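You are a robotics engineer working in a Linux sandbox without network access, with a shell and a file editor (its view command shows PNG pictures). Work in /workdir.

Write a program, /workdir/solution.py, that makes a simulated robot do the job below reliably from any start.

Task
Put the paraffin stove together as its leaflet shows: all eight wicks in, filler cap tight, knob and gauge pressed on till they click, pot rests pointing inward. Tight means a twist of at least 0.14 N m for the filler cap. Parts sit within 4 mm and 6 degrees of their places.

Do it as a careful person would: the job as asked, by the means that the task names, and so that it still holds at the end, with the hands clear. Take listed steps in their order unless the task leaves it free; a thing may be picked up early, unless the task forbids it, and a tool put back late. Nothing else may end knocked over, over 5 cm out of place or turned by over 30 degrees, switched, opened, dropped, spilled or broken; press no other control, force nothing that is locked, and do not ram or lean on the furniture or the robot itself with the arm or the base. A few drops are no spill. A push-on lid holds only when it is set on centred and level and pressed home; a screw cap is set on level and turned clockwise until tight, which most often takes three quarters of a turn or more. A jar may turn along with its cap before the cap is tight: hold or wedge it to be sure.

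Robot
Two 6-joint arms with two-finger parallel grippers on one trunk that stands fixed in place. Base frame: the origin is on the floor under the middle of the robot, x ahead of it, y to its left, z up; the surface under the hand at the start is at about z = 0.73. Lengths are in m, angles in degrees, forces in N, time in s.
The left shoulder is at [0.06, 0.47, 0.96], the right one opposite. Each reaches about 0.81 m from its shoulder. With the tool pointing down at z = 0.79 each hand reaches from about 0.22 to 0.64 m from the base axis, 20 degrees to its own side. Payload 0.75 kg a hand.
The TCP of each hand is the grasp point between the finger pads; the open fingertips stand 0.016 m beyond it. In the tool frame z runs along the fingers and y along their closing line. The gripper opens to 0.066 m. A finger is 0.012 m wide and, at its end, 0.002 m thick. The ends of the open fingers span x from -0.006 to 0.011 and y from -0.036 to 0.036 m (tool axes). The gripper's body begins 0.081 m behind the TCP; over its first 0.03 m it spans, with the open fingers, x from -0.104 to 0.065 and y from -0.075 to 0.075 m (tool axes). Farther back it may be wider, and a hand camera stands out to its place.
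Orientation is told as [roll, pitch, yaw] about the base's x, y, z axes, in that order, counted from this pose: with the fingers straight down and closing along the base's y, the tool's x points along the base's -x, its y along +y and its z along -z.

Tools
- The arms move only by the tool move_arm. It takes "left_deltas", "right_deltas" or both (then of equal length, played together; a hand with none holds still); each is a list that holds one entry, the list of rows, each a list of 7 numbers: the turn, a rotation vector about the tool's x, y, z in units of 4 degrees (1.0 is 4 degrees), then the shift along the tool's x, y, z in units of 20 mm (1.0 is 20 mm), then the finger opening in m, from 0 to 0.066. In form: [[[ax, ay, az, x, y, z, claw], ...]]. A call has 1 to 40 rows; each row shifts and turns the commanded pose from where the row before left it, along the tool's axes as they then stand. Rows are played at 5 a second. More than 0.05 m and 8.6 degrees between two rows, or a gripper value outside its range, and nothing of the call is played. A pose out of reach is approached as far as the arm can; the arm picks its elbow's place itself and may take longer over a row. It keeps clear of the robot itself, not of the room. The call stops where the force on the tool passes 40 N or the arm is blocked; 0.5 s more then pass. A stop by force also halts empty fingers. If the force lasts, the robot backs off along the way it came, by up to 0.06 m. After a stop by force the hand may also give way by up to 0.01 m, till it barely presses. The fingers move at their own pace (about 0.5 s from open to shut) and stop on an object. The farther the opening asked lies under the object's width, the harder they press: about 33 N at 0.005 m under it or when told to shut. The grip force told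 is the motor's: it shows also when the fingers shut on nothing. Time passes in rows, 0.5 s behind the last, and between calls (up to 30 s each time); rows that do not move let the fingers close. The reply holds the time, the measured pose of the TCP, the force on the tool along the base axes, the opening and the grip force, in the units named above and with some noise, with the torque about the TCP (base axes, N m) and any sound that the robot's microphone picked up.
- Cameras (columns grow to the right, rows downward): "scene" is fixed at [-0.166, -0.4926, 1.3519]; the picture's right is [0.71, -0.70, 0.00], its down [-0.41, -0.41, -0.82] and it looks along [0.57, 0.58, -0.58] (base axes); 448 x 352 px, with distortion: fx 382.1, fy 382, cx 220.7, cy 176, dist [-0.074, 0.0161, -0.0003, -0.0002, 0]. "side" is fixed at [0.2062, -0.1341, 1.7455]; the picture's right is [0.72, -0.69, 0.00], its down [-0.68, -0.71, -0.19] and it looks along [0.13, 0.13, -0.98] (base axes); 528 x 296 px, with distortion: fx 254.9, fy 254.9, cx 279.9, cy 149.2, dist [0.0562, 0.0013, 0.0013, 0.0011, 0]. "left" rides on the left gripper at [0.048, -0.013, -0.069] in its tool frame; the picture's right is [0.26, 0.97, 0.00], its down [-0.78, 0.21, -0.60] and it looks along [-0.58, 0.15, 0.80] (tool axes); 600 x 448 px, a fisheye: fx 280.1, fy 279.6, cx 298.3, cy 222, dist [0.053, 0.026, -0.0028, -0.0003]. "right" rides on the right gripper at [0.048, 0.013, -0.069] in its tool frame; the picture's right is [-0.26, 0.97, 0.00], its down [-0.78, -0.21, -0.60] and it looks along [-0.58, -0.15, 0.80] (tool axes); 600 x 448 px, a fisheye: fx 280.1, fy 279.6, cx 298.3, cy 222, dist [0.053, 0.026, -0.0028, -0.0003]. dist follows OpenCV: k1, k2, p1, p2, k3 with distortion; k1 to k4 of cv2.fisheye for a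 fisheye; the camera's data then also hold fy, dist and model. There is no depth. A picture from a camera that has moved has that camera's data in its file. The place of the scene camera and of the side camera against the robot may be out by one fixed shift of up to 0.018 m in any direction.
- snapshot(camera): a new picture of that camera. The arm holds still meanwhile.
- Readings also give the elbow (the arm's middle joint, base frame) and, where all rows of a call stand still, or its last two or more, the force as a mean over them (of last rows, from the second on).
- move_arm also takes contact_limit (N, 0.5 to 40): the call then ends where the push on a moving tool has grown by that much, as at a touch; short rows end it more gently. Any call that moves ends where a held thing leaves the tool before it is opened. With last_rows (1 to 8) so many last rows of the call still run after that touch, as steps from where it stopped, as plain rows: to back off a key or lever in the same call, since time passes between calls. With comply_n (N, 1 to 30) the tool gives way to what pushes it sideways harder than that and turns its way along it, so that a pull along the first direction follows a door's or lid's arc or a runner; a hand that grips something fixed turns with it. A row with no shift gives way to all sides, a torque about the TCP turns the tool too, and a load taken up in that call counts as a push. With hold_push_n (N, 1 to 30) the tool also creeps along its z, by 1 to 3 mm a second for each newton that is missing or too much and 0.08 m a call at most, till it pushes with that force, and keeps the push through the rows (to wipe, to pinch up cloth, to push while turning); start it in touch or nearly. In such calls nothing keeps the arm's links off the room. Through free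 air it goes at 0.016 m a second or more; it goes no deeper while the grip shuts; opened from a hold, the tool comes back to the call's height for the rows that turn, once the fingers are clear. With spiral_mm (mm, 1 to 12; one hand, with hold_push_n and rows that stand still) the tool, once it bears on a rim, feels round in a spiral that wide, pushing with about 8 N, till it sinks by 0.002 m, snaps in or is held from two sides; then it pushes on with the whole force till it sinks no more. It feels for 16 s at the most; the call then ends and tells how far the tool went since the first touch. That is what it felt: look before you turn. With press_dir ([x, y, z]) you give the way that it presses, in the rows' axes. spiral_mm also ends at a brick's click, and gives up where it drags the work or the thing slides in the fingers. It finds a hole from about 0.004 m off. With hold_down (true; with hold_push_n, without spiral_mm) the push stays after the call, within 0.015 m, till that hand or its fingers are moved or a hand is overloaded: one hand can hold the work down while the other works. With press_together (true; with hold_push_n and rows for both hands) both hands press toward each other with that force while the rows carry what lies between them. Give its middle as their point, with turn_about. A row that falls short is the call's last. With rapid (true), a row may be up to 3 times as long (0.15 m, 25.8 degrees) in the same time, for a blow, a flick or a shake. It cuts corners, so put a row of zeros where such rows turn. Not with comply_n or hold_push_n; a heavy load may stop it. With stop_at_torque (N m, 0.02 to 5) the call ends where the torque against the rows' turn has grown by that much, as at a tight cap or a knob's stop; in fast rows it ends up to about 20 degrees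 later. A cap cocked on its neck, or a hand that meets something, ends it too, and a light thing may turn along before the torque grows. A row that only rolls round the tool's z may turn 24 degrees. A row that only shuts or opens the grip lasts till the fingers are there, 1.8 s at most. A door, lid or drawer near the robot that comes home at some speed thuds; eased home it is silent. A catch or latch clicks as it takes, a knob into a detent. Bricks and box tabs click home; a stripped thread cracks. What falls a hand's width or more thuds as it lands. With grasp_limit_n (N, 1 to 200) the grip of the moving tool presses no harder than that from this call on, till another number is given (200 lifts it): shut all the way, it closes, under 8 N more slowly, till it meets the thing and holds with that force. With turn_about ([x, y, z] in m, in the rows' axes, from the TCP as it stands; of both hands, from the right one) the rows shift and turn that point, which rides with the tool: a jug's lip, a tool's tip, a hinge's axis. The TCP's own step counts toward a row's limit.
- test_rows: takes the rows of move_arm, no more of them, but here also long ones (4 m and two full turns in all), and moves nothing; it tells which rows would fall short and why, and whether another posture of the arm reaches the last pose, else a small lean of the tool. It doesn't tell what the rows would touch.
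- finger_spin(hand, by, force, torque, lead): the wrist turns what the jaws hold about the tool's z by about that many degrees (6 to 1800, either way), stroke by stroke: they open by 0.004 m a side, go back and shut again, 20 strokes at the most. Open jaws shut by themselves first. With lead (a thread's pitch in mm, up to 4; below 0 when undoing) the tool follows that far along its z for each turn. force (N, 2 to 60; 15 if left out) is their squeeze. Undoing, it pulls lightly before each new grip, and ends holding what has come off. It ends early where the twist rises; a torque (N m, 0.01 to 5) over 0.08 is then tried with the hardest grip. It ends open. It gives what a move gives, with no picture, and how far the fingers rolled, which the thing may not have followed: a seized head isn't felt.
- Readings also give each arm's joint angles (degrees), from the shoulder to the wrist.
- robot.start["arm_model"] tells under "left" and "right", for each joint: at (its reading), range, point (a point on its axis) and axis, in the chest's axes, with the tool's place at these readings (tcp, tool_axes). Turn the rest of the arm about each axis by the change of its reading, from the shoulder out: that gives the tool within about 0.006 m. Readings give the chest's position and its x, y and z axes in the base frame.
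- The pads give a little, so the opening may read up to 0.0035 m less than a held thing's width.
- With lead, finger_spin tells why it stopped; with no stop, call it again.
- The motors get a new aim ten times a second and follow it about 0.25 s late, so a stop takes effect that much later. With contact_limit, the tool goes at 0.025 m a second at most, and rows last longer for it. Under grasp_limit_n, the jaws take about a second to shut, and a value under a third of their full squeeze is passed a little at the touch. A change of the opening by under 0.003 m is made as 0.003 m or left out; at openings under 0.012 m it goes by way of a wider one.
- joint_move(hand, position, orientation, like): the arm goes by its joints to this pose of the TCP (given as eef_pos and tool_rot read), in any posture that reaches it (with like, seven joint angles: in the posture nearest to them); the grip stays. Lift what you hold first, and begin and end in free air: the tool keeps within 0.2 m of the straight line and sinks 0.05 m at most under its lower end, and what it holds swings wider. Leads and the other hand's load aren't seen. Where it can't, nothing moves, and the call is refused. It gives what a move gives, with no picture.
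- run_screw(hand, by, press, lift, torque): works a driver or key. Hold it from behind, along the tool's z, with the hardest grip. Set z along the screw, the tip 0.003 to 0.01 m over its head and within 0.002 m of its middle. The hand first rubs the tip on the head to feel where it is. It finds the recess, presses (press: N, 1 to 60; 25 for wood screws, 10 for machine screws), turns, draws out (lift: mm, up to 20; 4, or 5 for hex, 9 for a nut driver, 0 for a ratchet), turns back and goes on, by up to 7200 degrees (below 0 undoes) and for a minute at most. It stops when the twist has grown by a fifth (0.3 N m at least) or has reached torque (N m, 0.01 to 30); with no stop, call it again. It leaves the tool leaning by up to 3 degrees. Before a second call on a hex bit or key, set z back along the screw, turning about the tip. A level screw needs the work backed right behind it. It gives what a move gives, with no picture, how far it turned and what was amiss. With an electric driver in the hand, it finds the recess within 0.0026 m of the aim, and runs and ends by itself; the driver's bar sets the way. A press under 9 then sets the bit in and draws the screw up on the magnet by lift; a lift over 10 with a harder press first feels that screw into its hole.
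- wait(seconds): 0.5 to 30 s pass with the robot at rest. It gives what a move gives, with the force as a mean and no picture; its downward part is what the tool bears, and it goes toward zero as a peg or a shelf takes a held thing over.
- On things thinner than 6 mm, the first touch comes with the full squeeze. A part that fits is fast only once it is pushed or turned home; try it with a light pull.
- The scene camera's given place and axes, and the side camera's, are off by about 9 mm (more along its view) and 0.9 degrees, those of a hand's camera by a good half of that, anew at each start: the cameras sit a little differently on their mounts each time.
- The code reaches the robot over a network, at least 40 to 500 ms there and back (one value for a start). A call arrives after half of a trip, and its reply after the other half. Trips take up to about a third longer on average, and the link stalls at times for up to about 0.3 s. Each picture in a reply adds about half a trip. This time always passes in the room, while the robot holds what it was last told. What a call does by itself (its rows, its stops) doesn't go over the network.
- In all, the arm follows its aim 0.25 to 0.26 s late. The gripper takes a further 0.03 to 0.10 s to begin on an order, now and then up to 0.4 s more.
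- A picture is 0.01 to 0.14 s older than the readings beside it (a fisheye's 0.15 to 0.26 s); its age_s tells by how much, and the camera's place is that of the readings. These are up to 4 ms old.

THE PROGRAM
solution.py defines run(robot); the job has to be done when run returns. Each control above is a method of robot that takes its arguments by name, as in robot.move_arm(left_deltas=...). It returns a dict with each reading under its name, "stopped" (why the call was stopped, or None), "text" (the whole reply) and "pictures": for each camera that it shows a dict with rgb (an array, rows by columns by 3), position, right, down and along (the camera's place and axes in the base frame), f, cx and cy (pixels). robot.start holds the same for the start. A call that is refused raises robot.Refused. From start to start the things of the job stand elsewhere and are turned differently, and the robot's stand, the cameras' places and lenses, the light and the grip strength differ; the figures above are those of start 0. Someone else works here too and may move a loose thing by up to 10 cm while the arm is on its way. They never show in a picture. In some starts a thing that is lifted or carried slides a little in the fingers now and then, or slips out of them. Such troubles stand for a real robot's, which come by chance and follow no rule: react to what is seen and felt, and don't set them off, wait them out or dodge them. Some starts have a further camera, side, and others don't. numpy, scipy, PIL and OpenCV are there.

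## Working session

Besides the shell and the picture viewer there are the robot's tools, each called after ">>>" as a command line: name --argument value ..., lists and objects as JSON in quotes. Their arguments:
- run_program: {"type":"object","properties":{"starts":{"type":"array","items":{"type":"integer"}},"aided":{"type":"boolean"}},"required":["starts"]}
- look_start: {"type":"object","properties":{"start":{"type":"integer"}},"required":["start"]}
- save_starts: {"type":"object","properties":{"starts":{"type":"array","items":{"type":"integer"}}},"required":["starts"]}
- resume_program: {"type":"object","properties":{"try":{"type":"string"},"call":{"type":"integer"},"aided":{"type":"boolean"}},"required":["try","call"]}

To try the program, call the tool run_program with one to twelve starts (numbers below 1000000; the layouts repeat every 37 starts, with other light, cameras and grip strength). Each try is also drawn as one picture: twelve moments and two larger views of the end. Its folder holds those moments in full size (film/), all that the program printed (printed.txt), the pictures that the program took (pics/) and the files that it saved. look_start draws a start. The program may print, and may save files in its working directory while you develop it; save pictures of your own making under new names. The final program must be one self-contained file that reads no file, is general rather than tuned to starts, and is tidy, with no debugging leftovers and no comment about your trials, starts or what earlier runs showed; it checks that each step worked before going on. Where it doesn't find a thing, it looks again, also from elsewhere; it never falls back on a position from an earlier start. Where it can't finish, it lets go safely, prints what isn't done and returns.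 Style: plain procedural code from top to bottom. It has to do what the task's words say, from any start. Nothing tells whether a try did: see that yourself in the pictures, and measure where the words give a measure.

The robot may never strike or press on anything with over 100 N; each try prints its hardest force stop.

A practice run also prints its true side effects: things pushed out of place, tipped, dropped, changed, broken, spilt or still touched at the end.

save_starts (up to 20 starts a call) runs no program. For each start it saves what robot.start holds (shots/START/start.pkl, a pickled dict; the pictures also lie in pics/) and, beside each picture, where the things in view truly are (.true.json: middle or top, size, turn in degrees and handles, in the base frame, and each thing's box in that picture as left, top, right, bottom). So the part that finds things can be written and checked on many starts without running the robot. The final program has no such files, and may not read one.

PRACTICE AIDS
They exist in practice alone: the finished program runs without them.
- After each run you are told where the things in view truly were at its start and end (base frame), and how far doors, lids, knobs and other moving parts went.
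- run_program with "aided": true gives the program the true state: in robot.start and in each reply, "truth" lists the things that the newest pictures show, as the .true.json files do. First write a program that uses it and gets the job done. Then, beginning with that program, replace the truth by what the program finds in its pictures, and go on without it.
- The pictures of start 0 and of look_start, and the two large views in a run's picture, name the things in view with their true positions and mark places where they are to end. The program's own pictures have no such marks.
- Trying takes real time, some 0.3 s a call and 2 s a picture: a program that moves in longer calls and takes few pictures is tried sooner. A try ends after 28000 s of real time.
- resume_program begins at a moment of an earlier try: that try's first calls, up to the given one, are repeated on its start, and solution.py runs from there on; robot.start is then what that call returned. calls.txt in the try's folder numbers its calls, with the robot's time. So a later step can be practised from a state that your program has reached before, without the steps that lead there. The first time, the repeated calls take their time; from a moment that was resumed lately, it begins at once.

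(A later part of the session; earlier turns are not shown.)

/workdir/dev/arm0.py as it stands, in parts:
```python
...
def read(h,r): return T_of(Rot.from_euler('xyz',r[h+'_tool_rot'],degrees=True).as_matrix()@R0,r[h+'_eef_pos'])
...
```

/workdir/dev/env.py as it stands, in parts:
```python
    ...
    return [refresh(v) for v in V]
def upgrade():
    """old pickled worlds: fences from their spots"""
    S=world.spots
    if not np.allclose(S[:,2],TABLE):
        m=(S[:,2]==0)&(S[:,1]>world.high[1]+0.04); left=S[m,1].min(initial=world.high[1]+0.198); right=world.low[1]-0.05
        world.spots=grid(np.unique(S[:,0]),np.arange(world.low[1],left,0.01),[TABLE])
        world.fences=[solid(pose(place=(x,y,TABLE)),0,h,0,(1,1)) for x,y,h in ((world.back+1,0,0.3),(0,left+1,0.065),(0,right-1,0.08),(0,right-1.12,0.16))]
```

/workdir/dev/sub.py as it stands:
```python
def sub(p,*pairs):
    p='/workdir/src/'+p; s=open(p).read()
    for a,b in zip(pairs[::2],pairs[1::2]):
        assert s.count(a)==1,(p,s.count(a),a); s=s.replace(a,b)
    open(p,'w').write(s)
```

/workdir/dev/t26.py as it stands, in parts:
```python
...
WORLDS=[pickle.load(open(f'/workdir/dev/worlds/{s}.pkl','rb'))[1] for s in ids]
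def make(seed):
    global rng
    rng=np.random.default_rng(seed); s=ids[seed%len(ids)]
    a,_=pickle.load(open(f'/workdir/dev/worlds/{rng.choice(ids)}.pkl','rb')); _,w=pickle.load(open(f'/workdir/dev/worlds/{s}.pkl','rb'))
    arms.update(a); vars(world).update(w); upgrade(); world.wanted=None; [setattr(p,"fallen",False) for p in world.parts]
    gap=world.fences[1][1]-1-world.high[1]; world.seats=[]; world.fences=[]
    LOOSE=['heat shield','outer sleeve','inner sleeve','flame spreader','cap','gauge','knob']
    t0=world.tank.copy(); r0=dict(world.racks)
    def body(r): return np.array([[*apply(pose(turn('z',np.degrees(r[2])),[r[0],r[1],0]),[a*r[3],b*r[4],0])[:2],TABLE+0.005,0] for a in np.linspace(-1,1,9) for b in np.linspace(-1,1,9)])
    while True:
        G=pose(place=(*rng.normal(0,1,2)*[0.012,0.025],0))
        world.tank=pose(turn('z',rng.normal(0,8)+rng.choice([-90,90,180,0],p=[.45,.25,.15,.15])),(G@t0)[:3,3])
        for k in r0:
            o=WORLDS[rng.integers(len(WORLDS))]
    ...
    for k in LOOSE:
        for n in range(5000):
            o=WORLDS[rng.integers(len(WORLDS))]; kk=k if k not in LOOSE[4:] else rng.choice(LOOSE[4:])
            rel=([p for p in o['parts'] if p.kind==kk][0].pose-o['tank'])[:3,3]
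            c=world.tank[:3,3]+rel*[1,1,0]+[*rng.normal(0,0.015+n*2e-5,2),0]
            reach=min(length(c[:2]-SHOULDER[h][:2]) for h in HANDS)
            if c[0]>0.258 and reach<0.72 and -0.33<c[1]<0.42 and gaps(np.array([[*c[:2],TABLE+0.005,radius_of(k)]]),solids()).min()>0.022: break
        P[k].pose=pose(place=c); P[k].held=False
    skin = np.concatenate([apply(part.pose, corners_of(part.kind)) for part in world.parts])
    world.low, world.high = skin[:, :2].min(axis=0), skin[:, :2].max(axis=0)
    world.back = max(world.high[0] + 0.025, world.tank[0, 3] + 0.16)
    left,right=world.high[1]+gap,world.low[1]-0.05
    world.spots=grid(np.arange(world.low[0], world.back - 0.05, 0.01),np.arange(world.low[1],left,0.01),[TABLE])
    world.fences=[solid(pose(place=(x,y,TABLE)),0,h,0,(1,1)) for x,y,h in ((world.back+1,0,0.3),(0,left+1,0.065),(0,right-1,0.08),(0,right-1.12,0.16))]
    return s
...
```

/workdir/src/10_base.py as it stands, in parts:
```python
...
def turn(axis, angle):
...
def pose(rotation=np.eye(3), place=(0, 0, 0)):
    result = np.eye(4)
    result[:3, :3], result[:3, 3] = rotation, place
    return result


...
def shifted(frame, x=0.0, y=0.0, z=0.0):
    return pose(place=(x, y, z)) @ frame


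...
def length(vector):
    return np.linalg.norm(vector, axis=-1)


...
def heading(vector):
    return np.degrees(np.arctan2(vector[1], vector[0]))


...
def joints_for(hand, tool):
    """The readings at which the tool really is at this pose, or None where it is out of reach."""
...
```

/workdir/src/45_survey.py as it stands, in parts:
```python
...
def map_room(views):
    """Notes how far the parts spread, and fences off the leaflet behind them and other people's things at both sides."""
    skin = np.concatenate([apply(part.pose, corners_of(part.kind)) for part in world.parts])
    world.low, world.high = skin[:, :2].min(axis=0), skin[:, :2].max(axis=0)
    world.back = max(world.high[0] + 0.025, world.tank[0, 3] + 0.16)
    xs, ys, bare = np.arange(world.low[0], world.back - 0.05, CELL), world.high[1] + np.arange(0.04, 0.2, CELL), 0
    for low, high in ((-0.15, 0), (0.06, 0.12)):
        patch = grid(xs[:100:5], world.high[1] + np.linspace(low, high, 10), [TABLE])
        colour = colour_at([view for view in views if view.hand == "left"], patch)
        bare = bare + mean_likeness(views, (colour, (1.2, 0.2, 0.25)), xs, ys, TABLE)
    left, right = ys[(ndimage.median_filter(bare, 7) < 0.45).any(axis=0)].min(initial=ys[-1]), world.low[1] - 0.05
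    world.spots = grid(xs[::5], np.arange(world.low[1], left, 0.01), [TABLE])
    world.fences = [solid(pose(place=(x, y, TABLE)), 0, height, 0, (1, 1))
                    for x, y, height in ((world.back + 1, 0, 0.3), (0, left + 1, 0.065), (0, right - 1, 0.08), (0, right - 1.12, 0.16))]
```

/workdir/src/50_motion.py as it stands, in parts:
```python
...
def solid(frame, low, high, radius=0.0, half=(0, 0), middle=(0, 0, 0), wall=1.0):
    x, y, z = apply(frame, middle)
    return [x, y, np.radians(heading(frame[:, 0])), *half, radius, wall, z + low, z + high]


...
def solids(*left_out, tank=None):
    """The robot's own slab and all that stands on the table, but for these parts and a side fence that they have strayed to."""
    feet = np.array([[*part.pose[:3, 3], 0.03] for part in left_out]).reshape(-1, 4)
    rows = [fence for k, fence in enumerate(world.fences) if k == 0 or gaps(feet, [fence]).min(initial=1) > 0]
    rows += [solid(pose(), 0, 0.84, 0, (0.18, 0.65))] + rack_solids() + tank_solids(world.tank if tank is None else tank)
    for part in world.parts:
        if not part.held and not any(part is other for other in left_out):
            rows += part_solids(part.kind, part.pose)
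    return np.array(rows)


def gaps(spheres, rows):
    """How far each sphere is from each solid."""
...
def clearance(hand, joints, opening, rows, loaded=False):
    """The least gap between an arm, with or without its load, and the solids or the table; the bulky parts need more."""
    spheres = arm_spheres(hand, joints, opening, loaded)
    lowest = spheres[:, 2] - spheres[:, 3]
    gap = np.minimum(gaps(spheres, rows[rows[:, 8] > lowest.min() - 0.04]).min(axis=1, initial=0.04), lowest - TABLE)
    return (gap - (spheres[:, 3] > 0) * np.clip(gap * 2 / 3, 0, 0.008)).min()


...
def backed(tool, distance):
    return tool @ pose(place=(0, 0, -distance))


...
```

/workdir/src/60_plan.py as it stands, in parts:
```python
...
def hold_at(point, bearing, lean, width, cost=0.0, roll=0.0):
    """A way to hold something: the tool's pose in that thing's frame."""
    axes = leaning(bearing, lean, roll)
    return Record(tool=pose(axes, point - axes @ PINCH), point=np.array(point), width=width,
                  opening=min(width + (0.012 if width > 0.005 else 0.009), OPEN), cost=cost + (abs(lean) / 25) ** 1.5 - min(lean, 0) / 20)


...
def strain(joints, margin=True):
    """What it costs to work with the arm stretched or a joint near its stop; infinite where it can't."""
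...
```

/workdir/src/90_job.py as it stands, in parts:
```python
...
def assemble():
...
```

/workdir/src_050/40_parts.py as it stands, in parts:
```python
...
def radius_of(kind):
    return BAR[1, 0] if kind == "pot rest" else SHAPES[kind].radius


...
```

```bash
cd /workdir; cat src/10_base.py; cat src/40_parts.py
```

```text
"""Puts the paraffin stove together with two arms, guided by the hand cameras."""
from contextlib import suppress
from types import SimpleNamespace as Record

import cv2
import numpy as np
from scipy import ndimage
from scipy.linalg import block_diag
from scipy.optimize import least_squares, nnls
from scipy.sparse.csgraph import dijkstra
from scipy.spatial.transform import Rotation

# Lengths are in m and angles in degrees. A pose is a 4 x 4 matrix.
TABLE = 0.73
HANDS = ("left", "right")
OTHER = {"left": "right", "right": "left"}
SIDE = {"left": -1, "right": 1}
SHOULDER = {"left": np.array([0.06, 0.47, 0.96]), "right": np.array([0.06, -0.47, 0.96])}
DOWN = np.diag([-1.0, 1.0, -1.0])
FLANGE = np.array([[0.0, 0, 1], [0, 1, 0], [-1, 0, 0]])
JOINT_LOW = np.array([-170, -95, 14, -165, 12, -168])
JOINT_HIGH = np.array([170, 68, 170, 165, 121, 168])
STIFFNESS = np.array([4.5, 4.5, 7.0, 1.3, 2.6, 0.25])  # N m for each degree
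OPEN = 0.066

arms = {}
world = Record(parts=[], racks={}, holes=[], seats=[], fences=[], tank=None, clicks=0, wanted=None)


class Trouble(Exception):
    """A step did not work out; its caller may try again."""


# ---------------------------------------------------------------- geometry

def turn(axis, angle):
    c, s = np.cos(np.radians(angle)), np.sin(np.radians(angle))
    if axis == "x":
        return np.array([[1, 0, 0], [0, c, -s], [0, s, c]])
    if axis == "y":
        return np.array([[c, 0, s], [0, 1, 0], [-s, 0, c]])
    return np.array([[c, -s, 0], [s, c, 0], [0, 0, 1]])


def pose(rotation=np.eye(3), place=(0, 0, 0)):
    result = np.eye(4)
    result[:3, :3], result[:3, 3] = rotation, place
    return result


def inverse(frame):
    return pose(frame[:3, :3].T, -frame[:3, :3].T @ frame[:3, 3])


def apply(frame, points):
    return np.asarray(points) @ frame[:3, :3].T + frame[:3, 3]


def shifted(frame, x=0.0, y=0.0, z=0.0):
    return pose(place=(x, y, z)) @ frame


def from_vector(vector):
    """The pose for a rotation vector in degrees followed by a shift."""
    return pose(Rotation.from_rotvec(vector[:3], degrees=True).as_matrix(), vector[3:])


def pivoted(frame, axes, point):
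    """A pose turned, in its own frame, about one of its points."""
    return frame @ pose(axes, point - axes @ np.asarray(point, float))


def to_vector(frame):
    return np.r_[Rotation.from_matrix(frame[:3, :3]).as_rotvec(degrees=True), frame[:3, 3]]


def length(vector):
    return np.linalg.norm(vector, axis=-1)


def unit(vector):
    return vector / (length(vector)[..., None] + 1e-12)


def heading(vector):
    return np.degrees(np.arctan2(vector[1], vector[0]))


def wrap(angle, period=360):
    return (angle + period / 2) % period - period / 2


def leaning(bearing, lean, roll=0.0):
    """Tool axes with the fingers tipped from straight down toward a bearing."""
    return turn("z", bearing) @ turn("y", -lean) @ DOWN @ turn("z", roll)


# ---------------------------------------------------------------- the arms

def linkage(hand, joints):
    """The tool's pose, and a point and the axis of each joint."""
    side, shoulder = SIDE[hand], SHOULDER[hand]
    upper = turn("z", side * joints[0]) @ turn("y", joints[1])
    elbow = shoulder + upper @ [0.06, 0, 0.3]
    lower = upper @ turn("y", joints[2] - 90)
    wrist = elbow + 0.3 * lower[:, 0]
    bent = lower @ turn("x", side * joints[3]) @ turn("y", joints[4])
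    tool = pose(bent @ turn("x", side * joints[5]) @ FLANGE, wrist + 0.2 * bent[:, 0])
    axes = [[0, 0, side], upper[:, 1], upper[:, 1], side * lower[:, 0], bent[:, 1], side * bent[:, 0]]
    return tool, np.array([shoulder, shoulder, elbow, wrist, wrist, wrist]), np.array(axes)


def solve_joints(hand, tool):
    """The elbow-up joint angles for a tool pose, or None where the arm is too short."""
    side = SIDE[hand]
    wrist = tool[:3, 3] - 0.2 * tool[:3, 2] - SHOULDER[hand]
    upper, lower, span = np.hypot(0.06, 0.3), 0.3, length(wrist)
    if not 0.05 < span < upper + lower:
        return None
    rise = np.arcsin(wrist[2] / span)
    up = np.degrees(rise + np.arccos((upper ** 2 + span ** 2 - lower ** 2) / (2 * upper * span)))
    fore = np.degrees(rise - np.arccos((lower ** 2 + span ** 2 - upper ** 2) / (2 * lower * span)))
    lift = 90 - up - np.degrees(np.arctan(0.2))
    rest = (turn("z", heading(wrist)) @ turn("y", -fore)).T @ tool[:3, :3] @ FLANGE.T
    swing, bend, roll = np.degrees([np.arctan2(rest[1, 0], -rest[2, 0]), np.arccos(np.clip(rest[0, 0], -1, 1)),
                                    np.arctan2(rest[0, 1], rest[0, 2])])
    return np.array([side * heading(wrist), lift, 90 - lift - fore, side * swing, bend, side * roll])


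def true_tool(hand, joints):
    """Where the tool really is at these readings of the joints."""
    arm = arms[hand]
    return shifted(linkage(hand, joints + arm.offset)[0], *arm.shift)


def tool_now(hand):
    return true_tool(hand, arms[hand].joints)


def joints_for(hand, tool):
    """The readings at which the tool really is at this pose, or None where it is out of reach."""
    arm = arms[hand]
    joints = solve_joints(hand, shifted(tool, *-arm.shift))
    if joints is None:
        return None
    joints = joints - arm.offset
    return joints if np.all((JOINT_LOW < joints) & (joints < JOINT_HIGH)) else None


def take_readings(reply):
    world.clicks += "heard: snap" in reply.get("text", "")
    for hand, arm in arms.items():
        axes = Rotation.from_euler("xyz", reply[hand + "_tool_rot"], degrees=True).as_matrix() @ DOWN
        arm.joints = solve_joints(hand, pose(axes, reply[hand + "_eef_pos"]))
        arm.width = reply[hand + "_grip_width"]
        arm.force = np.array(reply[hand + "_wrist_force"])


def set_up_arms(robot):
    world.robot = robot
    for hand in HANDS:
        side = SIDE[hand]
        axes = np.array([[-0.256 * side, 0.9667, 0], [-0.776, -0.2056 * side, -0.5963], [-0.5764, -0.1526 * side, 0.8027]])
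        mount = pose(Rotation.from_matrix(axes.T).as_matrix(), [0.048, 0.013 * side, -0.069])
        arms[hand] = Record(offset=np.zeros(6), shift=np.zeros(3), mount=mount, grey=np.full(3, 150.0), grip=OPEN, load=None,
                            lag=np.array([[-0.13, -2.55, -0.35, -0.2, -0.1, -0.3], [0.1, -0.5, 0.0, 0.15, 0.05, -0.2]]))
    take_readings(robot.start)
    for hand in HANDS:
        anchor(hand)


def anchor(hand):
    """Makes the commanded pose known exactly, by an absolute move to where the tool is."""
    arm = arms[hand]
    arm.aim, tool = arm.joints, linkage(hand, arm.joints)[0]
    angles = Rotation.from_matrix(tool[:3, :3] @ DOWN).as_euler("xyz", degrees=True)
    before = arm.joints  #dev
    with suppress(world.robot.Refused):
        take_readings(world.robot.joint_move(hand=hand, position=tool[:3, 3].tolist(), orientation=angles.tolist(),
                                             like=np.insert(arm.aim, 2, 0).tolist()))
    LOG("   anchor", hand, arm.joints - before if arm.joints is not before else "refused")  #dev


def send(hand, aims, grip=None, **options):
    """Plays a list of commanded joint angles, one row each, and returns the last reply."""
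    arm = arms[hand]
    arm.grip = arm.grip if grip is None else float(np.clip(grip, 0, OPEN))
    frames = [linkage(hand, joints)[0] for joints in [arm.aim, *aims]]
    rows = [(to_vector(inverse(a) @ b) / [4, 4, 4, 0.02, 0.02, 0.02]).tolist() + [arm.grip]
            for a, b in zip(frames, frames[1:])]
    arm.aim = aims[-1]
    for first in range(0, len(rows), 40):
        reply = dict(world.robot.move_arm(**{hand + "_deltas": [rows[first:first + 40]]}, **options))
        take_readings(reply)
        if not reply["stopped"] and hand + " hand out of reach" in reply["text"]:
            reply["stopped"] = "it fell short"
        if reply["stopped"]:
            anchor(hand)
            break
    return reply


def in_rows(hand, start, corners, step=0.035, angle=7.0):
    """Cuts a path of joint angles into steps that fit into a row."""
    aims = []
    for end in corners:
        frames = [linkage(hand, start + (end - start) * share)[0] for share in np.linspace(0, 1, 6)]
        moves = np.array([to_vector(inverse(a) @ b) for a, b in zip(frames, frames[1:])])
        count = int(np.ceil(5 * max(length(moves[:, :3]).max() / angle, length(moves[:, 3:]).max() / step, 0.1)))
        aims += [start + (end - start) * k / count for k in range(1, count + 1)]
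        start = end
    return aims


def joint_lags(hand, joints):
    """How far each joint stays behind its command when it turns backward and forward."""
    reach = length(linkage(hand, joints)[1][3, :2] - SHOULDER[hand][:2])
    return arms[hand].lag + np.outer([-5.0, -2.5], [0, reach - 0.48, 0, 0, 0, 0])


def follow(hand, corners, step=0.035, grip=None, free=True, **options):
    """Moves through these joint angles, leading each joint by its friction; free moves refine that lead."""
    arm = arms[hand]
    path = in_rows(hand, arm.joints, corners, step)
    aims, way = [], np.zeros(6)
    for before, joints in zip([arm.joints] + path, path):
        change = joints - before
        way = np.where(np.abs(change) * len(path) > [0.02, 0.06, 0.05, 0.1, 0.1, 0.3], np.sign(change), way)
        back, forth = joint_lags(hand, joints)
        aims.append(joints + (forth + back) / 2 + way * (forth - back) / 2)
    aims += [aims[-1] + [0, 0, 0, 0, 0, 1.6]] * free + [aims[-1]] * 3
    reply = send(hand, in_rows(hand, arm.aim, aims, min(2 * step, 0.048), 8.4), grip, **options)
    if free and (reply["stopped"] or np.abs(path[-1] - arm.joints).max() > 6):
        raise Trouble("the %s arm was stopped: %s" % (hand, reply["stopped"] or "it is off its way"))
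    if free:
        arm.lag += np.clip(0.45 * (path[-1] - arm.joints), -0.3, 0.3) * [way < 0, way > 0]
    return reply


def creep(hand, change):
    """Turns the joints a little further, so gently that they do not overshoot."""
    return send(hand, [arms[hand].aim + change * share for share in (0.25, 0.6, 0.9, 1, 1)])


def set_grip(hand, opening, **options):
    return send(hand, [arms[hand].aim] * 3, opening, **options)



# ---------------------------------------------------------------- the parts
# A part's frame has the origin under its middle; a pot rest's is under its post, with x along its bar.
# Rings are the level circles that show as edges: radius, height, colour step and which side of them shows.

SHAPES = {
    "cap": Record(radius=0.0163, height=0.017, hollow=False, tint="black", side="any",
                  rings=[(0.0163, 0.017, "any", "far"), (0.0163, 0, "any", "near")]),
    "gauge": Record(radius=0.013, height=0.022, hollow=False, tint="white", side="any",
                    rings=[(0.0086, 0.022, "dark", "all"), (0.013, 0.021, "light", "far")]),
    "knob": Record(radius=0.014, height=0.021, hollow=False, tint="red", side="any",
                   rings=[(0.014, 0.021, "red", "far"), (0.014, 0, "any", "near")]),
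    "wick": Record(radius=0.0037, height=0.062, hollow=False, tint="white", side="any",
                   rings=[(0.0036, 0.0616, "any", "all"), (0.0036, 0.0004, "any", "near")]),
    "inner sleeve": Record(radius=0.0255, height=0.074, hollow=True, tint="steel", side="any",
                           rings=[(0.023, 0.0735, "dark", "all"), (0.0254, 0.0735, "light", "far"), (0.0254, 0, "dark", "near"),
                                  (0.023, 0, "any", "far")]),
    "outer sleeve": Record(radius=0.0443, height=0.068, hollow=True, tint="soot", side="dark",
                           rings=[(0.0421, 0.0668, "dark", "all"), (0.0443, 0.0668, "any", "far"), (0.0443, 0, "dark", "near"),
                                  (0.0421, 0, "light", "far")]),
    "heat shield": Record(radius=0.0605, height=0.088, hollow=True, tint="white", side="any",
                          rings=[(0.058, 0.087, "dark", "all"), (0.0605, 0.087, "light", "far"), (0.0605, 0, "any", "near"),
                                 (0.058, 0, "any", "far")]),
    "flame spreader": Record(radius=0.029, height=0.0115, hollow=False, tint="brass", side=None,
                             rings=[(0.029, 0.0115, "brass", "all")])}
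POST = np.array([[-0.0046, -0.0046, 0], [0.0046, 0.0046, 0.148]])
BAR = np.array([[0.0046, -0.0046, 0.138], [0.05, 0.0046, 0.148]])
SPINE = np.concatenate([grid([0], [0], np.linspace(0.005, 0.143, 18)), grid(np.linspace(0.008, 0.045, 6), [0], [0.143])])
RACKS = {"wick": Record(holes=grid([-0.018, 0.018], [-0.054, -0.018, 0.018, 0.054], [0.006]), depth=0.02, rise=0.062, tilt=0),
         "pot rest": Record(holes=grid([0.0008], [-0.063, -0.021, 0.021, 0.063], [0.016]), depth=0.028, rise=0.04, tilt=3.3)}


def height_of(kind):
    return BAR[1, 2] if kind == "pot rest" else SHAPES[kind].height


def radius_of(kind):
    return BAR[1, 0] if kind == "pot rest" else SHAPES[kind].radius


def seeing(views, point, count=3):
    """The views that have a point in their free part and look at it most steeply."""
    views = [view for view in views if apply(inverse(view.camera), point)[2] > 0
             and sample(view.free, pixels_of(view, point[None]))[0] > 0.5]
    return sorted(views, key=lambda view: unit(point - view.camera[:3, 3])[2])[:count]


def colour_at(views, points):
    """The median colour of these points in the views that see them."""
    colours = [sample(view.colour, pixels)[sample(view.free, pixels) > 0.5]
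               for view in views for pixels in [pixels_of(view, points)]]
    colours = np.concatenate(colours + [np.zeros((0, 3))])
    return np.median(colours, axis=0) if len(colours) else np.full(3, 9.0)


def lying(frame):
    return frame[2, 2] < 0.95


def round_outline(kind, tipped):
    """A function that gives the edges of a round part, upright or tipped over, as they show from a place in its frame."""
    shape = SHAPES[kind]

    def outline_from(eye, view):
        rings = shape.rings
        if tipped:
            rings = [(shape.radius, end, "any", "all" if way * (eye[2] - end) > 0.03 else "near") for end, way in ((0, -1), (shape.height, 1))]
        facing, half = heading(eye), np.degrees(np.arccos(min(1, shape.radius / length(eye[:2]))))
        spans = {"all": (0, 360), "far": (facing + half, facing + 360 - half), "near": (facing - half, facing + half)}
        edges = [arc([0, 0, height], radius, step, int((16 + 800 * radius) * np.ptp(spans[part]) / 360), *spans[part])
                 for radius, height, step, part in rings]
        for out in [turn("z", facing + way * half)[:, 0] for way in (-1, 1) if shape.side and half > 20]:
            step = "any" if tipped else shape.side
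            edges.append(line(shape.radius * out, shape.radius * out + [0, 0, shape.height], out, step, int(250 * shape.height)))
        outline = np.concatenate(edges)
        return outline[(length(outline[:, :2]) > shape.radius - 0.001) | (outline[:, 2] > 0.001)
                       | ~behind(outline[:, :3], eye, 1, shape.height - 0.001, shape.height, shape.radius - 0.004)]

    return outline_from


def looks_like(kind, views, frame):
    shape = SHAPES[kind]
    radius, height = (shape.radius - 0.001, shape.height - 0.012) if shape.hollow else (0.82 * shape.radius, shape.height)
    score = likeness(colour_at(views, apply(frame, arc([0, 0, height], radius, "any", 16)[:, :3])), shape.tint)
    if kind == "gauge":
        score = min(score, likeness(colour_at(views, apply(frame, [[0, 0, height]])), "orange"))
    return score


def spot_round(kind, views, middle, half):
    """The rough pose of a round part that stands on the table within half of a place, or None."""
    shape = SHAPES[kind]
    xs, ys = axes_round(middle, np.add(half, shape.radius + 0.005))
    ring, found = arc([0, 0, 0], shape.radius, "any", int(6000 * shape.radius)), []
    for match, place in peaks(edge_match(edge_map(views, xs, ys, TABLE + shape.height), ring), xs, ys, 6):
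        colour = looks_like(kind, seeing(views, place + [0, 0, shape.height]), pose(place=place))
        if match > 0.3 and colour > (0.12 if shape.hollow and match > 0.42 else 0.3):
            found.append((match * np.sqrt(colour), pose(place=place)))
    return max(found, key=lambda each: each[0])[1] if found else None


def on_side(kind, place, yaw):
    """The pose of a round part that lies on its side with its middle over a place."""
    shape = SHAPES[kind]
    return pose(turn("z", yaw) @ turn("y", 90), place + [0, 0, shape.radius]) @ pose(place=(0, 0, -shape.height / 2))


def spot_tipped(kind, views, middle, half):
    """Rough poses of a round part that lies on its side within half of a place."""
    shape = SHAPES[kind]
    xs, ys = axes_round(middle, np.add(half, shape.height))
    corners = np.multiply([[1, -1, 0], [1, 1, 0], [-1, 1, 0], [-1, -1, 0]], [shape.height / 2, shape.radius, 0])
    edges, matches = edge_map(views, xs, ys, TABLE + 1.4 * shape.radius), []
    for yaw in range(0, 180, 6):
        turned = corners @ turn("z", yaw).T
        sides = [edge_match(edges, line(a, b, unit(a + b), "any", 40), 2 * CELL) for a, b in zip(turned, np.roll(turned, 1, axis=0))]
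        matches.append(np.prod(np.maximum(sides, 0) + 0.02, axis=0))
    yaws = 6 * np.argmax(matches, axis=0)
    return [on_side(kind, place, yaws[xs.searchsorted(place[0]), ys.searchsorted(place[1])])
            for _, place in peaks(np.max(matches, axis=0), xs, ys, 8)]


def spot_pattern(image, xs, ys, spots, gaps, radius, yaws):
    """How well and where a map is high at the spots of a pattern and low at its gaps."""
    found = []
    for yaw in yaws:
        axes = turn("z", yaw)
        match, place = peaks(filtered(image, stamp(spots @ axes.T, radius)) - filtered(image, stamp(gaps @ axes.T, radius)), xs, ys)[0]
        found.append((match, pose(axes, place)))
    return max(found, key=lambda each: each[0])


def spot_rack(kind, views, middle, half, yaws, holes):
    """How well and where the tops of the wicks or pot rests in these holes of their rack show."""
    xs, ys = axes_round(middle, np.add(half, 0.1))
    if kind == "wick":
        white = mean_likeness(views, "white", xs, ys, TABLE + 0.066)
        gaps = np.concatenate([holes + shift for shift in grid([-0.012, 0.012], [-0.012, 0.012], [0])])
        return spot_pattern(white, xs, ys, holes, gaps, 0.004, yaws)
    black = mean_likeness(views, "black", xs, ys, TABLE + 0.16)
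    bars = np.concatenate([holes + [x, 0, 0] for x in np.arange(0.009, 0.054, 0.004)])
    gaps = np.concatenate([bars + [0, y, 0] for y in (-0.016, 0.016)] + [holes + [x, 0, 0] for x in (-0.006, 0.068)])
    return spot_pattern(black, xs, ys, bars, gaps, 0.005, yaws)


def spot_fallen(part, views):
    """Rough poses of a pot rest that lies about, from a random search among thin dark shapes where nothing else is known."""
    xs, ys = axes_round(part.pose[:3, 3], 0.27)
    zs, chance = TABLE + np.arange(0.004, 0.11, 2 * CELL), np.random.default_rng(0)
    black = np.stack([mean_likeness(views, "black", xs, ys, z) for z in zs], axis=2)
    thin = ndimage.uniform_filter(black, (3, 3, 1)) - ndimage.uniform_filter(black, (15, 15, 1))
    thin[thin > 0.12] *= gaps(with_radius(grid(xs, ys, zs)[thin.ravel() > 0.12]), solids(part)).min(axis=1) > 0.003
    if thin.max() <= 0.12:
        return []

    def scores(frames):
        cells = (SPINE @ frames[:, :3, :3].swapaxes(1, 2) + frames[:, None, :3, 3] - [xs[0], ys[0], zs[0]]) / [CELL, CELL, 2 * CELL]
        return ndimage.map_coordinates(thin, np.moveaxis(cells, -1, 0), order=1).mean(axis=1)

    corners, others = chance.choice(grid(xs, ys, zs)[thin.ravel() > 0.12], (2, 400000))
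    fitting = np.argsort(np.abs(length(corners - others) - 0.1))[:30000]
    posts = unit(corners - others)[fitting]
    bars = unit(np.cross(posts, chance.normal(size=posts.shape)))
    frames = np.tile(np.eye(4), (len(posts), 1, 1))
    frames[:, :3] = np.stack([bars, np.cross(posts, bars), posts, corners[fitting] - 0.143 * posts], axis=2)
    frames = frames[np.argsort(-scores(frames))[:40]]
    for size in (1, 1, 0.7, 0.5, 0.3):
        nudges = np.array([pose(place=SPINE[10]) @ from_vector(vector) @ pose(place=-SPINE[10])
                           for vector in chance.normal(size=(300, 6)) * size * [3, 3, 20, 0.003, 0.003, 0.006]])
        frames = np.array([frame @ nudges[scores(frame @ nudges).argmax()] for frame in frames])
    frames = frames[np.argsort(-scores(frames))]
    return [frame for k, frame in enumerate(frames) if all(length(apply(frame - other, SPINE)).max() > 0.015 for other in frames[:k])][:5]


def spot_tank(views, middle, half, yaws):
    """How well and where the tank's green deck shows, whatever stands on it."""
    xs, ys = axes_round(middle, np.add(half, 0.1))
    border = np.concatenate([arc(corner, 0.045, "any", 7, heading(corner) - 45, heading(corner) + 45)
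                             for corner in grid([-0.057, 0.057], [-0.057, 0.057], [0])]
                            + [line(*np.array([[0.102, -0.057, 0], [0.102, 0.057, 0]]) @ turn("z", yaw).T, turn("z", yaw)[:, 0], "any", 11)
                               for yaw in range(0, 360, 90)])
    inside, outside = (border[:, :3] + way * border[:, 6:9] for way in (-0.009, 0.012))
    return spot_pattern(mean_likeness(views, "green", xs, ys, TABLE + 0.04), xs, ys, inside, outside, 0.007, yaws)


def box_outline(eye, low, high):
    """The edges of a box that show against what lies behind it, and those of its lighter top."""
    edges, bounds = [], np.array([low, high])
    for along, a, b in ((0, 1, 2), (1, 2, 0), (2, 0, 1)):
        for i, j in ((0, 0), (0, 1), (1, 0), (1, 1)):
            ends, out = bounds.copy(), np.zeros(3)
            ends[:, a], ends[:, b], out[[a, b]] = bounds[i, a], bounds[j, b], [i - 0.5, j - 0.5]
            faces, count = np.count_nonzero((eye - ends[0]) * out > 0), 4 + int(250 * (high[along] - low[along]))
            if faces == 1:
                edges.append(line(*ends, unit(out), "any", count))
            elif faces == 2 and out[2] > 0:
                edges.append(line(*ends, unit(out * [1, 1, 0]), "light", count))
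    return np.concatenate(edges)


def through_box(points, eye, low, high):
    """Which points lie on a ray from the eye that passes through a box, before or behind them."""
    shares = (np.array([low, high])[:, None] - eye) / (points - eye + 1e-12)
    return np.maximum(shares.min(axis=0).max(axis=1), 0) < shares.max(axis=0).min(axis=1)


def rest_outline(sunk):
    """A function that gives the edges of a pot rest whose post is hidden up to a height."""
    def outline_from(eye, view):
        post = POST + [[0, 0, sunk], [0, 0, 0]]
        edges = [box_outline(eye, *post), box_outline(eye, *BAR)]
        outline = np.concatenate([part[~through_box(part[:, :3] + 3e-4 * part[:, 6:9], eye, *other)]
                                  for part, other in zip(edges, (BAR, post))])
        return outline[(outline[:, 2] > sunk) | (sunk == 0)]

    return outline_from
```

```bash
cd /workdir; cat > dev/t32.py <<'EOF'
import sys
__name__='x'
exec(open('/workdir/dev/t26.py').read())
def far():
    R=[p for p in world.parts if p.kind=='pot rest']
    d=[min(length(p.pose[:2,3]-SHOULDER[h][:2]) for h in HANDS) for p in R]
    k=int(np.argmax(d)); return d[k],R[k].pose[:2,3],heading(R[k].pose[:,0])
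out=[]
for s,w in zip(ids,WORLDS):
    vars(world).update(w); d,p,h=far(); out.append((d,s,p,h,length(world.racks['pot rest'][:2,3]-SHOULDER['right'][:2])))
for o in sorted(out,key=lambda o:-o[0])[:12]: print('%.3f'%o[0],o[1],o[2],'%.0f %.3f'%o[3:])
print()
for seed in (26,49,59,100,163,172,211):
    make(seed); d,p,h=far(); print(seed,'%.3f'%d,p,'%.0f'%h,'%.3f'%length(world.racks['pot rest'][:2,3]-SHOULDER['right'][:2]), 'back %.3f'%world.back)
D=[]
for seed in range(300):
    make(seed); D.append(far()[0])
print(np.percentile(D,[50,75,90,95,99]).round(3).tolist())
EOF
python3 dev/t32.py
```

```text
0.713 55 [ 0.7  -0.16] 102 0.652
0.707 52 [ 0.67 -0.11] 96 0.651
0.696 63 [ 0.7  -0.19] 78 0.646
0.693 70 [ 0.64 -0.09] 90 0.641
0.680 56 [ 0.58 -0.03] 105 0.624
0.673 68 [ 0.64 -0.13] 93 0.618
0.670 67 [ 0.66 -0.17] 87 0.616
0.669 54 [ 0.63 -0.13] 105 0.609
0.661 66 [ 0.62 -0.12] 99 0.604
0.660 59 [ 0.62 -0.12] 78 0.616
0.657 73 [ 0.62 -0.12] 108 0.596
0.657 49 [ 0.61 -0.12] 81 0.611

26 0.775 [ 0.68 -0.01] 84 0.730 back 0.783
49 0.760 [ 0.67 -0.02] 87 0.712 back 0.762
59 0.744 [ 0.66 -0.03] 82 0.700 back 0.719
100 0.757 [ 0.71 -0.07] 78 0.713 back 0.814
163 0.756 [ 0.68 -0.04] 93 0.703 back 0.727
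172 0.730 [ 0.69 -0.11] 79 0.683 back 0.736
211 0.765 [ 0.69 -0.03] 95 0.711 back 0.789
[0.633, 0.672, 0.706, 0.738, 0.76]
```

```bash
cd /workdir; cp -r src src_052pre; cat dev/sub.py; cat dev/t31.py | head -40; sed -n 1,40p src/30_calib.py
```

```text
def sub(p,*pairs):
    p='/workdir/src/'+p; s=open(p).read()
    for a,b in zip(pairs[::2],pairs[1::2]):
        assert s.count(a)==1,(p,s.count(a),a); s=s.replace(a,b)
    open(p,'w').write(s)
exec(open('/workdir/dev/env.py').read())
for run in sys.argv[1:]:
    V=survey_views(run); vars(world).update(world.old); upgrade()
    G=[cv2.GaussianBlur(v.shades[0][...,0],(0,0),1.2) for v in V]
    def score(x0,lean,yaw):
        u,t=np.meshgrid(np.arange(-0.12,0.12,0.003),np.arange(0.02,0.14,0.003))
        P=np.stack([t*np.sin(np.radians(lean)),u,t*np.cos(np.radians(lean))],-1)@turn('z',yaw).T+[x0,world.tank[1,3],TABLE]
        I=[];F=[]
        for v,g in zip(V,G):
            s=apply(inverse(v.camera),P); px=project(v,s); f=(sample(v.free,px)>0.5)&(s[...,2]>0)
            if f.mean()>0.5: i=sample(g,px); i=i-cv2.GaussianBlur(i,(0,0),4); I.append(i*f); F.append(f)
        if len(I)<3: return 0
        I=np.array(I); return (I.sum(0)**2).sum()/(I**2).sum()/len(I)
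    best=max((score(x,l,y),x,l,y) for x in world.back+np.arange(-0.07,0.06,0.01) for l in range(5,50,5) for y in (-3,0,3))
    best=max((score(x,l,y),x,l,y) for x in best[1]+np.arange(-0.01,0.011,0.003) for l in best[2]+np.arange(-5,5.1,2) for y in best[3]+np.arange(-2,2.1,1))
    print(run,'back %.3f'%world.back,np.round(best,3),'foot-back %.3f'%(best[1]-world.back),flush=True)

# ---------------------------------------------------------------- the tank
# Its frame has the origin on the table under its middle.

TUBES = [0.034 * turn("z", 22.5 + 45 * k)[:, 0] + [0, 0, 0.1] for k in range(8)]
SOCKETS = [0.084 * turn("z", 90 * k)[:, 0] + [0, 0, 0.095] for k in range(4)]
NECK = np.array([0.068, -0.068, 0.070])
KNOB_SPINDLE = np.array([-0.068, -0.068, 0.068])
GAUGE_SPINDLE = np.array([0.068, 0.068, 0.068])
DECK, PLATE, RIM = 0.056, 0.0923, 0.099


def at_height(point, height):
    return np.array([point[0], point[1], height])


def behind(points, eye, radius, bottom, top, bore=0.0):
    """Which points an upright cylinder or tube round the origin hides from the eye."""
    rays = eye - points
    first, last = (np.clip((level - points[:, 2]) / np.maximum(rays[:, 2], 1e-6), 0, 1) for level in (bottom, top))
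    nearest = np.clip(-(points * rays)[:, :2].sum(axis=1) / (length(rays[:, :2]) ** 2 + 1e-12), first, last)
    radii = [length((points + share[:, None] * rays)[:, :2]) for share in (nearest, first, last)]
    return (last > first) & (radii[0] < radius) & (np.maximum(*radii[1:]) >= bore)


def tank_outline(eye, view):
    """The edges of the tank that show from a place in its frame."""
    facing = heading(eye)
    hidden = np.degrees(np.arccos(min(1, 0.066 / length(eye[:2])))) + 6
    edges = [arc([0, 0, 0.0981], 0.0643, "any", 60, facing + hidden, facing + 360 - hidden),
             arc([0, 0, 0.0993], 0.0193, "light", 12, facing + 110, facing + 250), arc(at_height(NECK, 0.0696), 0.0093, "dark", 20),
             arc(at_height(KNOB_SPINDLE, 0.0556), 0.017, "red", 24), arc(at_height(GAUGE_SPINDLE, 0.0556), 0.017, "light", 24)]
    edges += [arc(at_height(tube, 0.0982), 0.0043, "dark", 12) for tube in TUBES]
    for socket in SOCKETS:
        for k in range(4):
            out, along = turn("z", 90 * k).T[:2]
            edges.append(line(socket + 0.0057 * out - 0.004 * along, socket + 0.0057 * out + 0.004 * along, out, "dark", 4))
    outline = np.concatenate(edges)
    outline = outline[unit(eye - outline[:, :3])[:, 2] > 0.17]
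    return outline[~behind(outline[:, :3], eye, 0.063, 0.088, RIM) | (outline[:, 2] > 0.09)]
```

```bash
cd /workdir; cat > /tmp/e1.py <<'EOF'
import sys; sys.path.insert(0,'/workdir/dev')
from sub import sub
sub('45_survey.py',
'''    world.fences = [solid(pose(place=(x, y, TABLE)), 0, height, 0, (1, 1))
                    for x, y, height in ((world.back + 1, 0, 0.3), (0, left + 1, 0.065), (0, right - 1, 0.08), (0, right - 1.12, 0.16))]
''',
'''    foot = max([part.pose[0, 3] + radius_of(part.kind) + 0.025 for part in world.parts if part.kind not in ("heat shield", "pot rest")]
               + [world.tank[0, 3] + 0.16])
    steps = [(max(world.back, foot + 0.024 * k) + 1, 0, height) for k, height in enumerate((0.06, 0.12, 0.3))]
    world.fences = [solid(pose(place=(x, y, TABLE)), 0, height, 0, (1, 1))
                    for x, y, height in steps + [(0, left + 1, 0.065), (0, right - 1, 0.08), (0, right - 1.12, 0.16)]]
''')
sub('50_motion.py','if k == 0 or gaps(feet','if k < 3 or gaps(feet')
EOF
python3 /tmp/e1.py
python3 - <<'EOF'
import re
s=open('/workdir/dev/env.py').read()
i=s.index('def upgrade():')
s=s[:i]+'''def refence(gap):
    """map_room with the left fence at this gap from the parts"""
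    t=open('/workdir/src/45_survey.py').read(); t=t[t.index('def map_room'):]
    a=t.index('    for low, high in ((-0.15'); b=t.index('    world.spots =')
    t=t[:a]+'    left, right = world.high[1] + views, world.low[1] - 0.05\\n'+t[b:]
    g=dict(globals()); exec(t,g); g['map_room'](gap)
def left_gap():
    S=world.spots
    if not np.allclose(S[:,2],TABLE):
        m=(S[:,2]==0)&(S[:,1]>world.high[1]+0.04); return S[m,1].min(initial=world.high[1]+0.198)-world.high[1]
    return min(f[1] for f in world.fences if f[1]>0.5)-1-world.high[1]
def upgrade(): refence(left_gap())
'''
open('/workdir/dev/env.py','w').write(s)
s=open('/workdir/dev/t26.py').read()
s=s.replace("gap=world.fences[1][1]-1-world.high[1];","gap=left_gap();")
a=s.index("    skin = np.concatenate"); b=s.index("    return s\n")
s=s[:a]+"    refence(gap)\n"+s[b:]
open('/workdir/dev/t26.py','w').write(s)
EOF
python3 dev/t27.py 52 82 123 205 272 232 53 285
```

```text
52 !!! no hand can take the cap to its place
    False [ 0.64 -0.18] 0 
    True [0.44 0.05] -87 l0:0.2 l1:0.2 l2:0.1 l3:0.1 l4:0.1 l5:0.2 l6:0.3 l7:0.7 r0:1.9 r4:0.3 r5:0.0 r6:0.1 r7:0.3
82 !!! no hand can take the gauge to its place
    False [ 0.69 -0.24] 0 
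    True [0.37 0.13] 85 l0:0.4 l1:0.0 l2:0.0 l3:0.0 l4:0.0 l5:0.2 l6:0.6 l7:1.0
123 !!! no hand can take the knob to its place
    False [ 0.63 -0.13] 0 
    True [0.57 0.12] 97 l1:3.4 l3:1.6 l4:0.0
205 !!! no hand can take the gauge to its place
    False [ 0.67 -0.21] 0 
    True [0.45 0.08] -99 l0:3.5 l1:1.1 l2:0.0 l3:0.0 l4:0.0 r5:0.2 r6:0.0
272 !!! no hand can take the cap to its place
    False [ 0.66 -0.07] 0 
    True [0.3  0.02] -83 l0:0.0 l1:0.0 l2:0.0 l3:0.1 l4:0.1 l5:0.4 l6:0.8 r0:0.4 r1:0.7 r2:0.0 r3:0.0 r4:0.0 r5:0.1 r6:0.4 r7:0.9
232 !!! no hand can take the cap to its place
    False [ 0.6  -0.02] 0 
    True [0.54 0.17] 91 l0:0.2 l1:0.2 l2:0.1 l3:0.1 l4:0.1 l5:0.2 l6:0.3 l7:0.6
53 !!! no hand can take the gauge to its place
    False [ 0.67 -0.14] 0 
    True [ 0.44 -0.01] -93 l1:3.3 l3:0.5 l4:0.0 r0:0.5 r1:1.1 r3:0.4 r4:0.0 r5:0.0 r6:0.1 r7:0.6
285 !!! no hand can take the cap to its place
    False [ 0.69 -0.15] 0 
    True [0.44 0.25] 96 l0:0.0 l1:0.0 l2:0.0 l3:0.2 l4:0.2 l5:0.4 l6:0.8 l7:1.3
```

View /workdir/v/m.jpg

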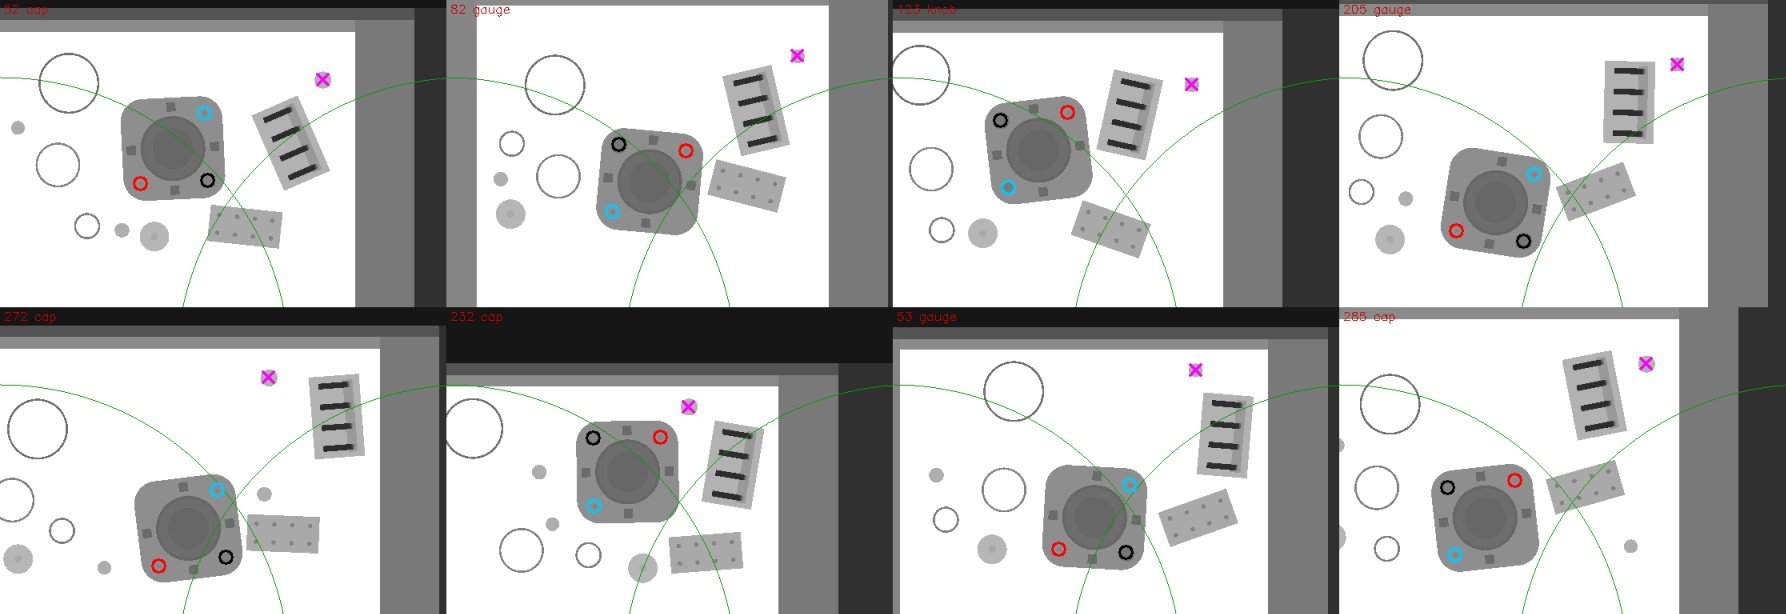

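```bash
cd /workdir; cat > dev/t33.py <<'EOF'
import sys,io,contextlib
seeds=list(map(int,sys.argv[1:]))
__name__='x'
exec(open('/workdir/dev/t26.py').read())
for seed in seeds:
    make(seed)
    try:
        with contextlib.redirect_stdout(io.StringIO()): assemble()
        print(seed,'OK'); continue
    except Trouble as e: msg=str(e)
    part=[p for p in world.parts if p.kind in msg][0]
    h,w=GRASPS[part.kind]
    for name,rows in (('all',solids(part)),('nofence',solids(part)[6:])):
        out=[]
        for hand in HANDS:
          for lean in range(0,71,5):
            for roll in (0,180):
              hold=hold_at([0,0,h],0,lean,w,roll=roll); best=(-1,0,0)
              for spin in range(0,360,5):
                frame=part.pose@pose(turn('z',spin)); tool=frame@hold.tool
                path=[joints_for(hand,t) for t in (tool,backed(tool,0.018),backed(tool,0.045),shifted(tool,z=0.025))]
                if any(strain(j)==np.inf for j in path): continue
                g=min(clearance(hand,j,hold.opening,rows) for j in path)
                if g>best[0]: best=(g,spin,path[0][2])
              if best[0]>-0.002: out.append('%s%d%s:%.1f@%d'%(hand[0],lean,'*'*(roll>0),best[0]*1000,best[1]))
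        print(seed,part.kind,name,' '.join(out))
EOF
python3 dev/t33.py 52 82 123 205 272 232 53 285
```

```text
52 cap all r15*:-0.9@15 r20:1.2@20 r25:-0.6@20
52 cap nofence r15*:-0.9@15 r20:3.6@45 r20*:3.7@55 r25:3.3@50 r25*:3.4@40 r30:3.1@30 r30*:3.1@65 r35:2.8@75 r35*:2.9@35 r40:2.7@35 r40*:2.7@40 r45:2.6@65 r45*:2.6@45 r50:2.4@50 r55:-1.4@65
82 gauge all r25:0.7@15 r30:0.6@15
82 gauge nofence r25:5.3@30 r25*:5.4@45 r30:5.1@40 r30*:5.1@30 r35:4.8@50 r35*:4.9@50 r40:4.7@60 r40*:4.7@50 r45:4.6@40 r45*:4.4@40 r50:3.1@35 r50*:-0.3@35 r55:0.2@30
123 knob all r25:2.3@5 r25*:1.3@10 r30:0.7@355 r30*:-1.4@355 r35:0.4@350 r35*:0.3@350 r40:0.3@350 r40*:0.6@350 r45:0.6@350 r45*:0.9@350 r50:0.9@350 r50*:-0.3@350 r55:0.2@350
123 knob nofence r25:5.3@55 r25*:5.4@10 r30:5.1@10 r30*:5.1@40 r35:4.8@50 r35*:4.9@15 r40:4.7@10 r40*:4.7@0 r45:4.6@70 r45*:4.4@70 r50:3.1@15 r50*:-0.3@50 r55:0.2@45
205 gauge all r20*:0.7@15 r25:1.4@15 r25*:0.4@10 r30:0.6@15 r30*:-1.7@10
205 gauge nofence r20*:5.7@40 r25:5.3@55 r25*:5.4@45 r30:5.1@50 r30*:5.1@50 r35:4.8@65 r35*:4.9@55 r40:4.7@35 r40*:4.7@35 r45:4.6@60 r45*:4.4@50 r50:3.1@50 r50*:-0.3@45 r55:0.2@35
272 cap all r50:2.0@20 r55:-1.4@20
272 cap nofence r50:2.0@20 r55:-1.4@20
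232 cap all 
232 cap nofence 
53 gauge all 
53 gauge nofence 
285 cap all 
285 cap nofence r35:2.8@25 r35*:2.9@35 r40:2.7@25 r40*:2.7@45 r45:2.6@45 r45*:2.6@50 r50:2.4@45 r55:-1.4@40
```

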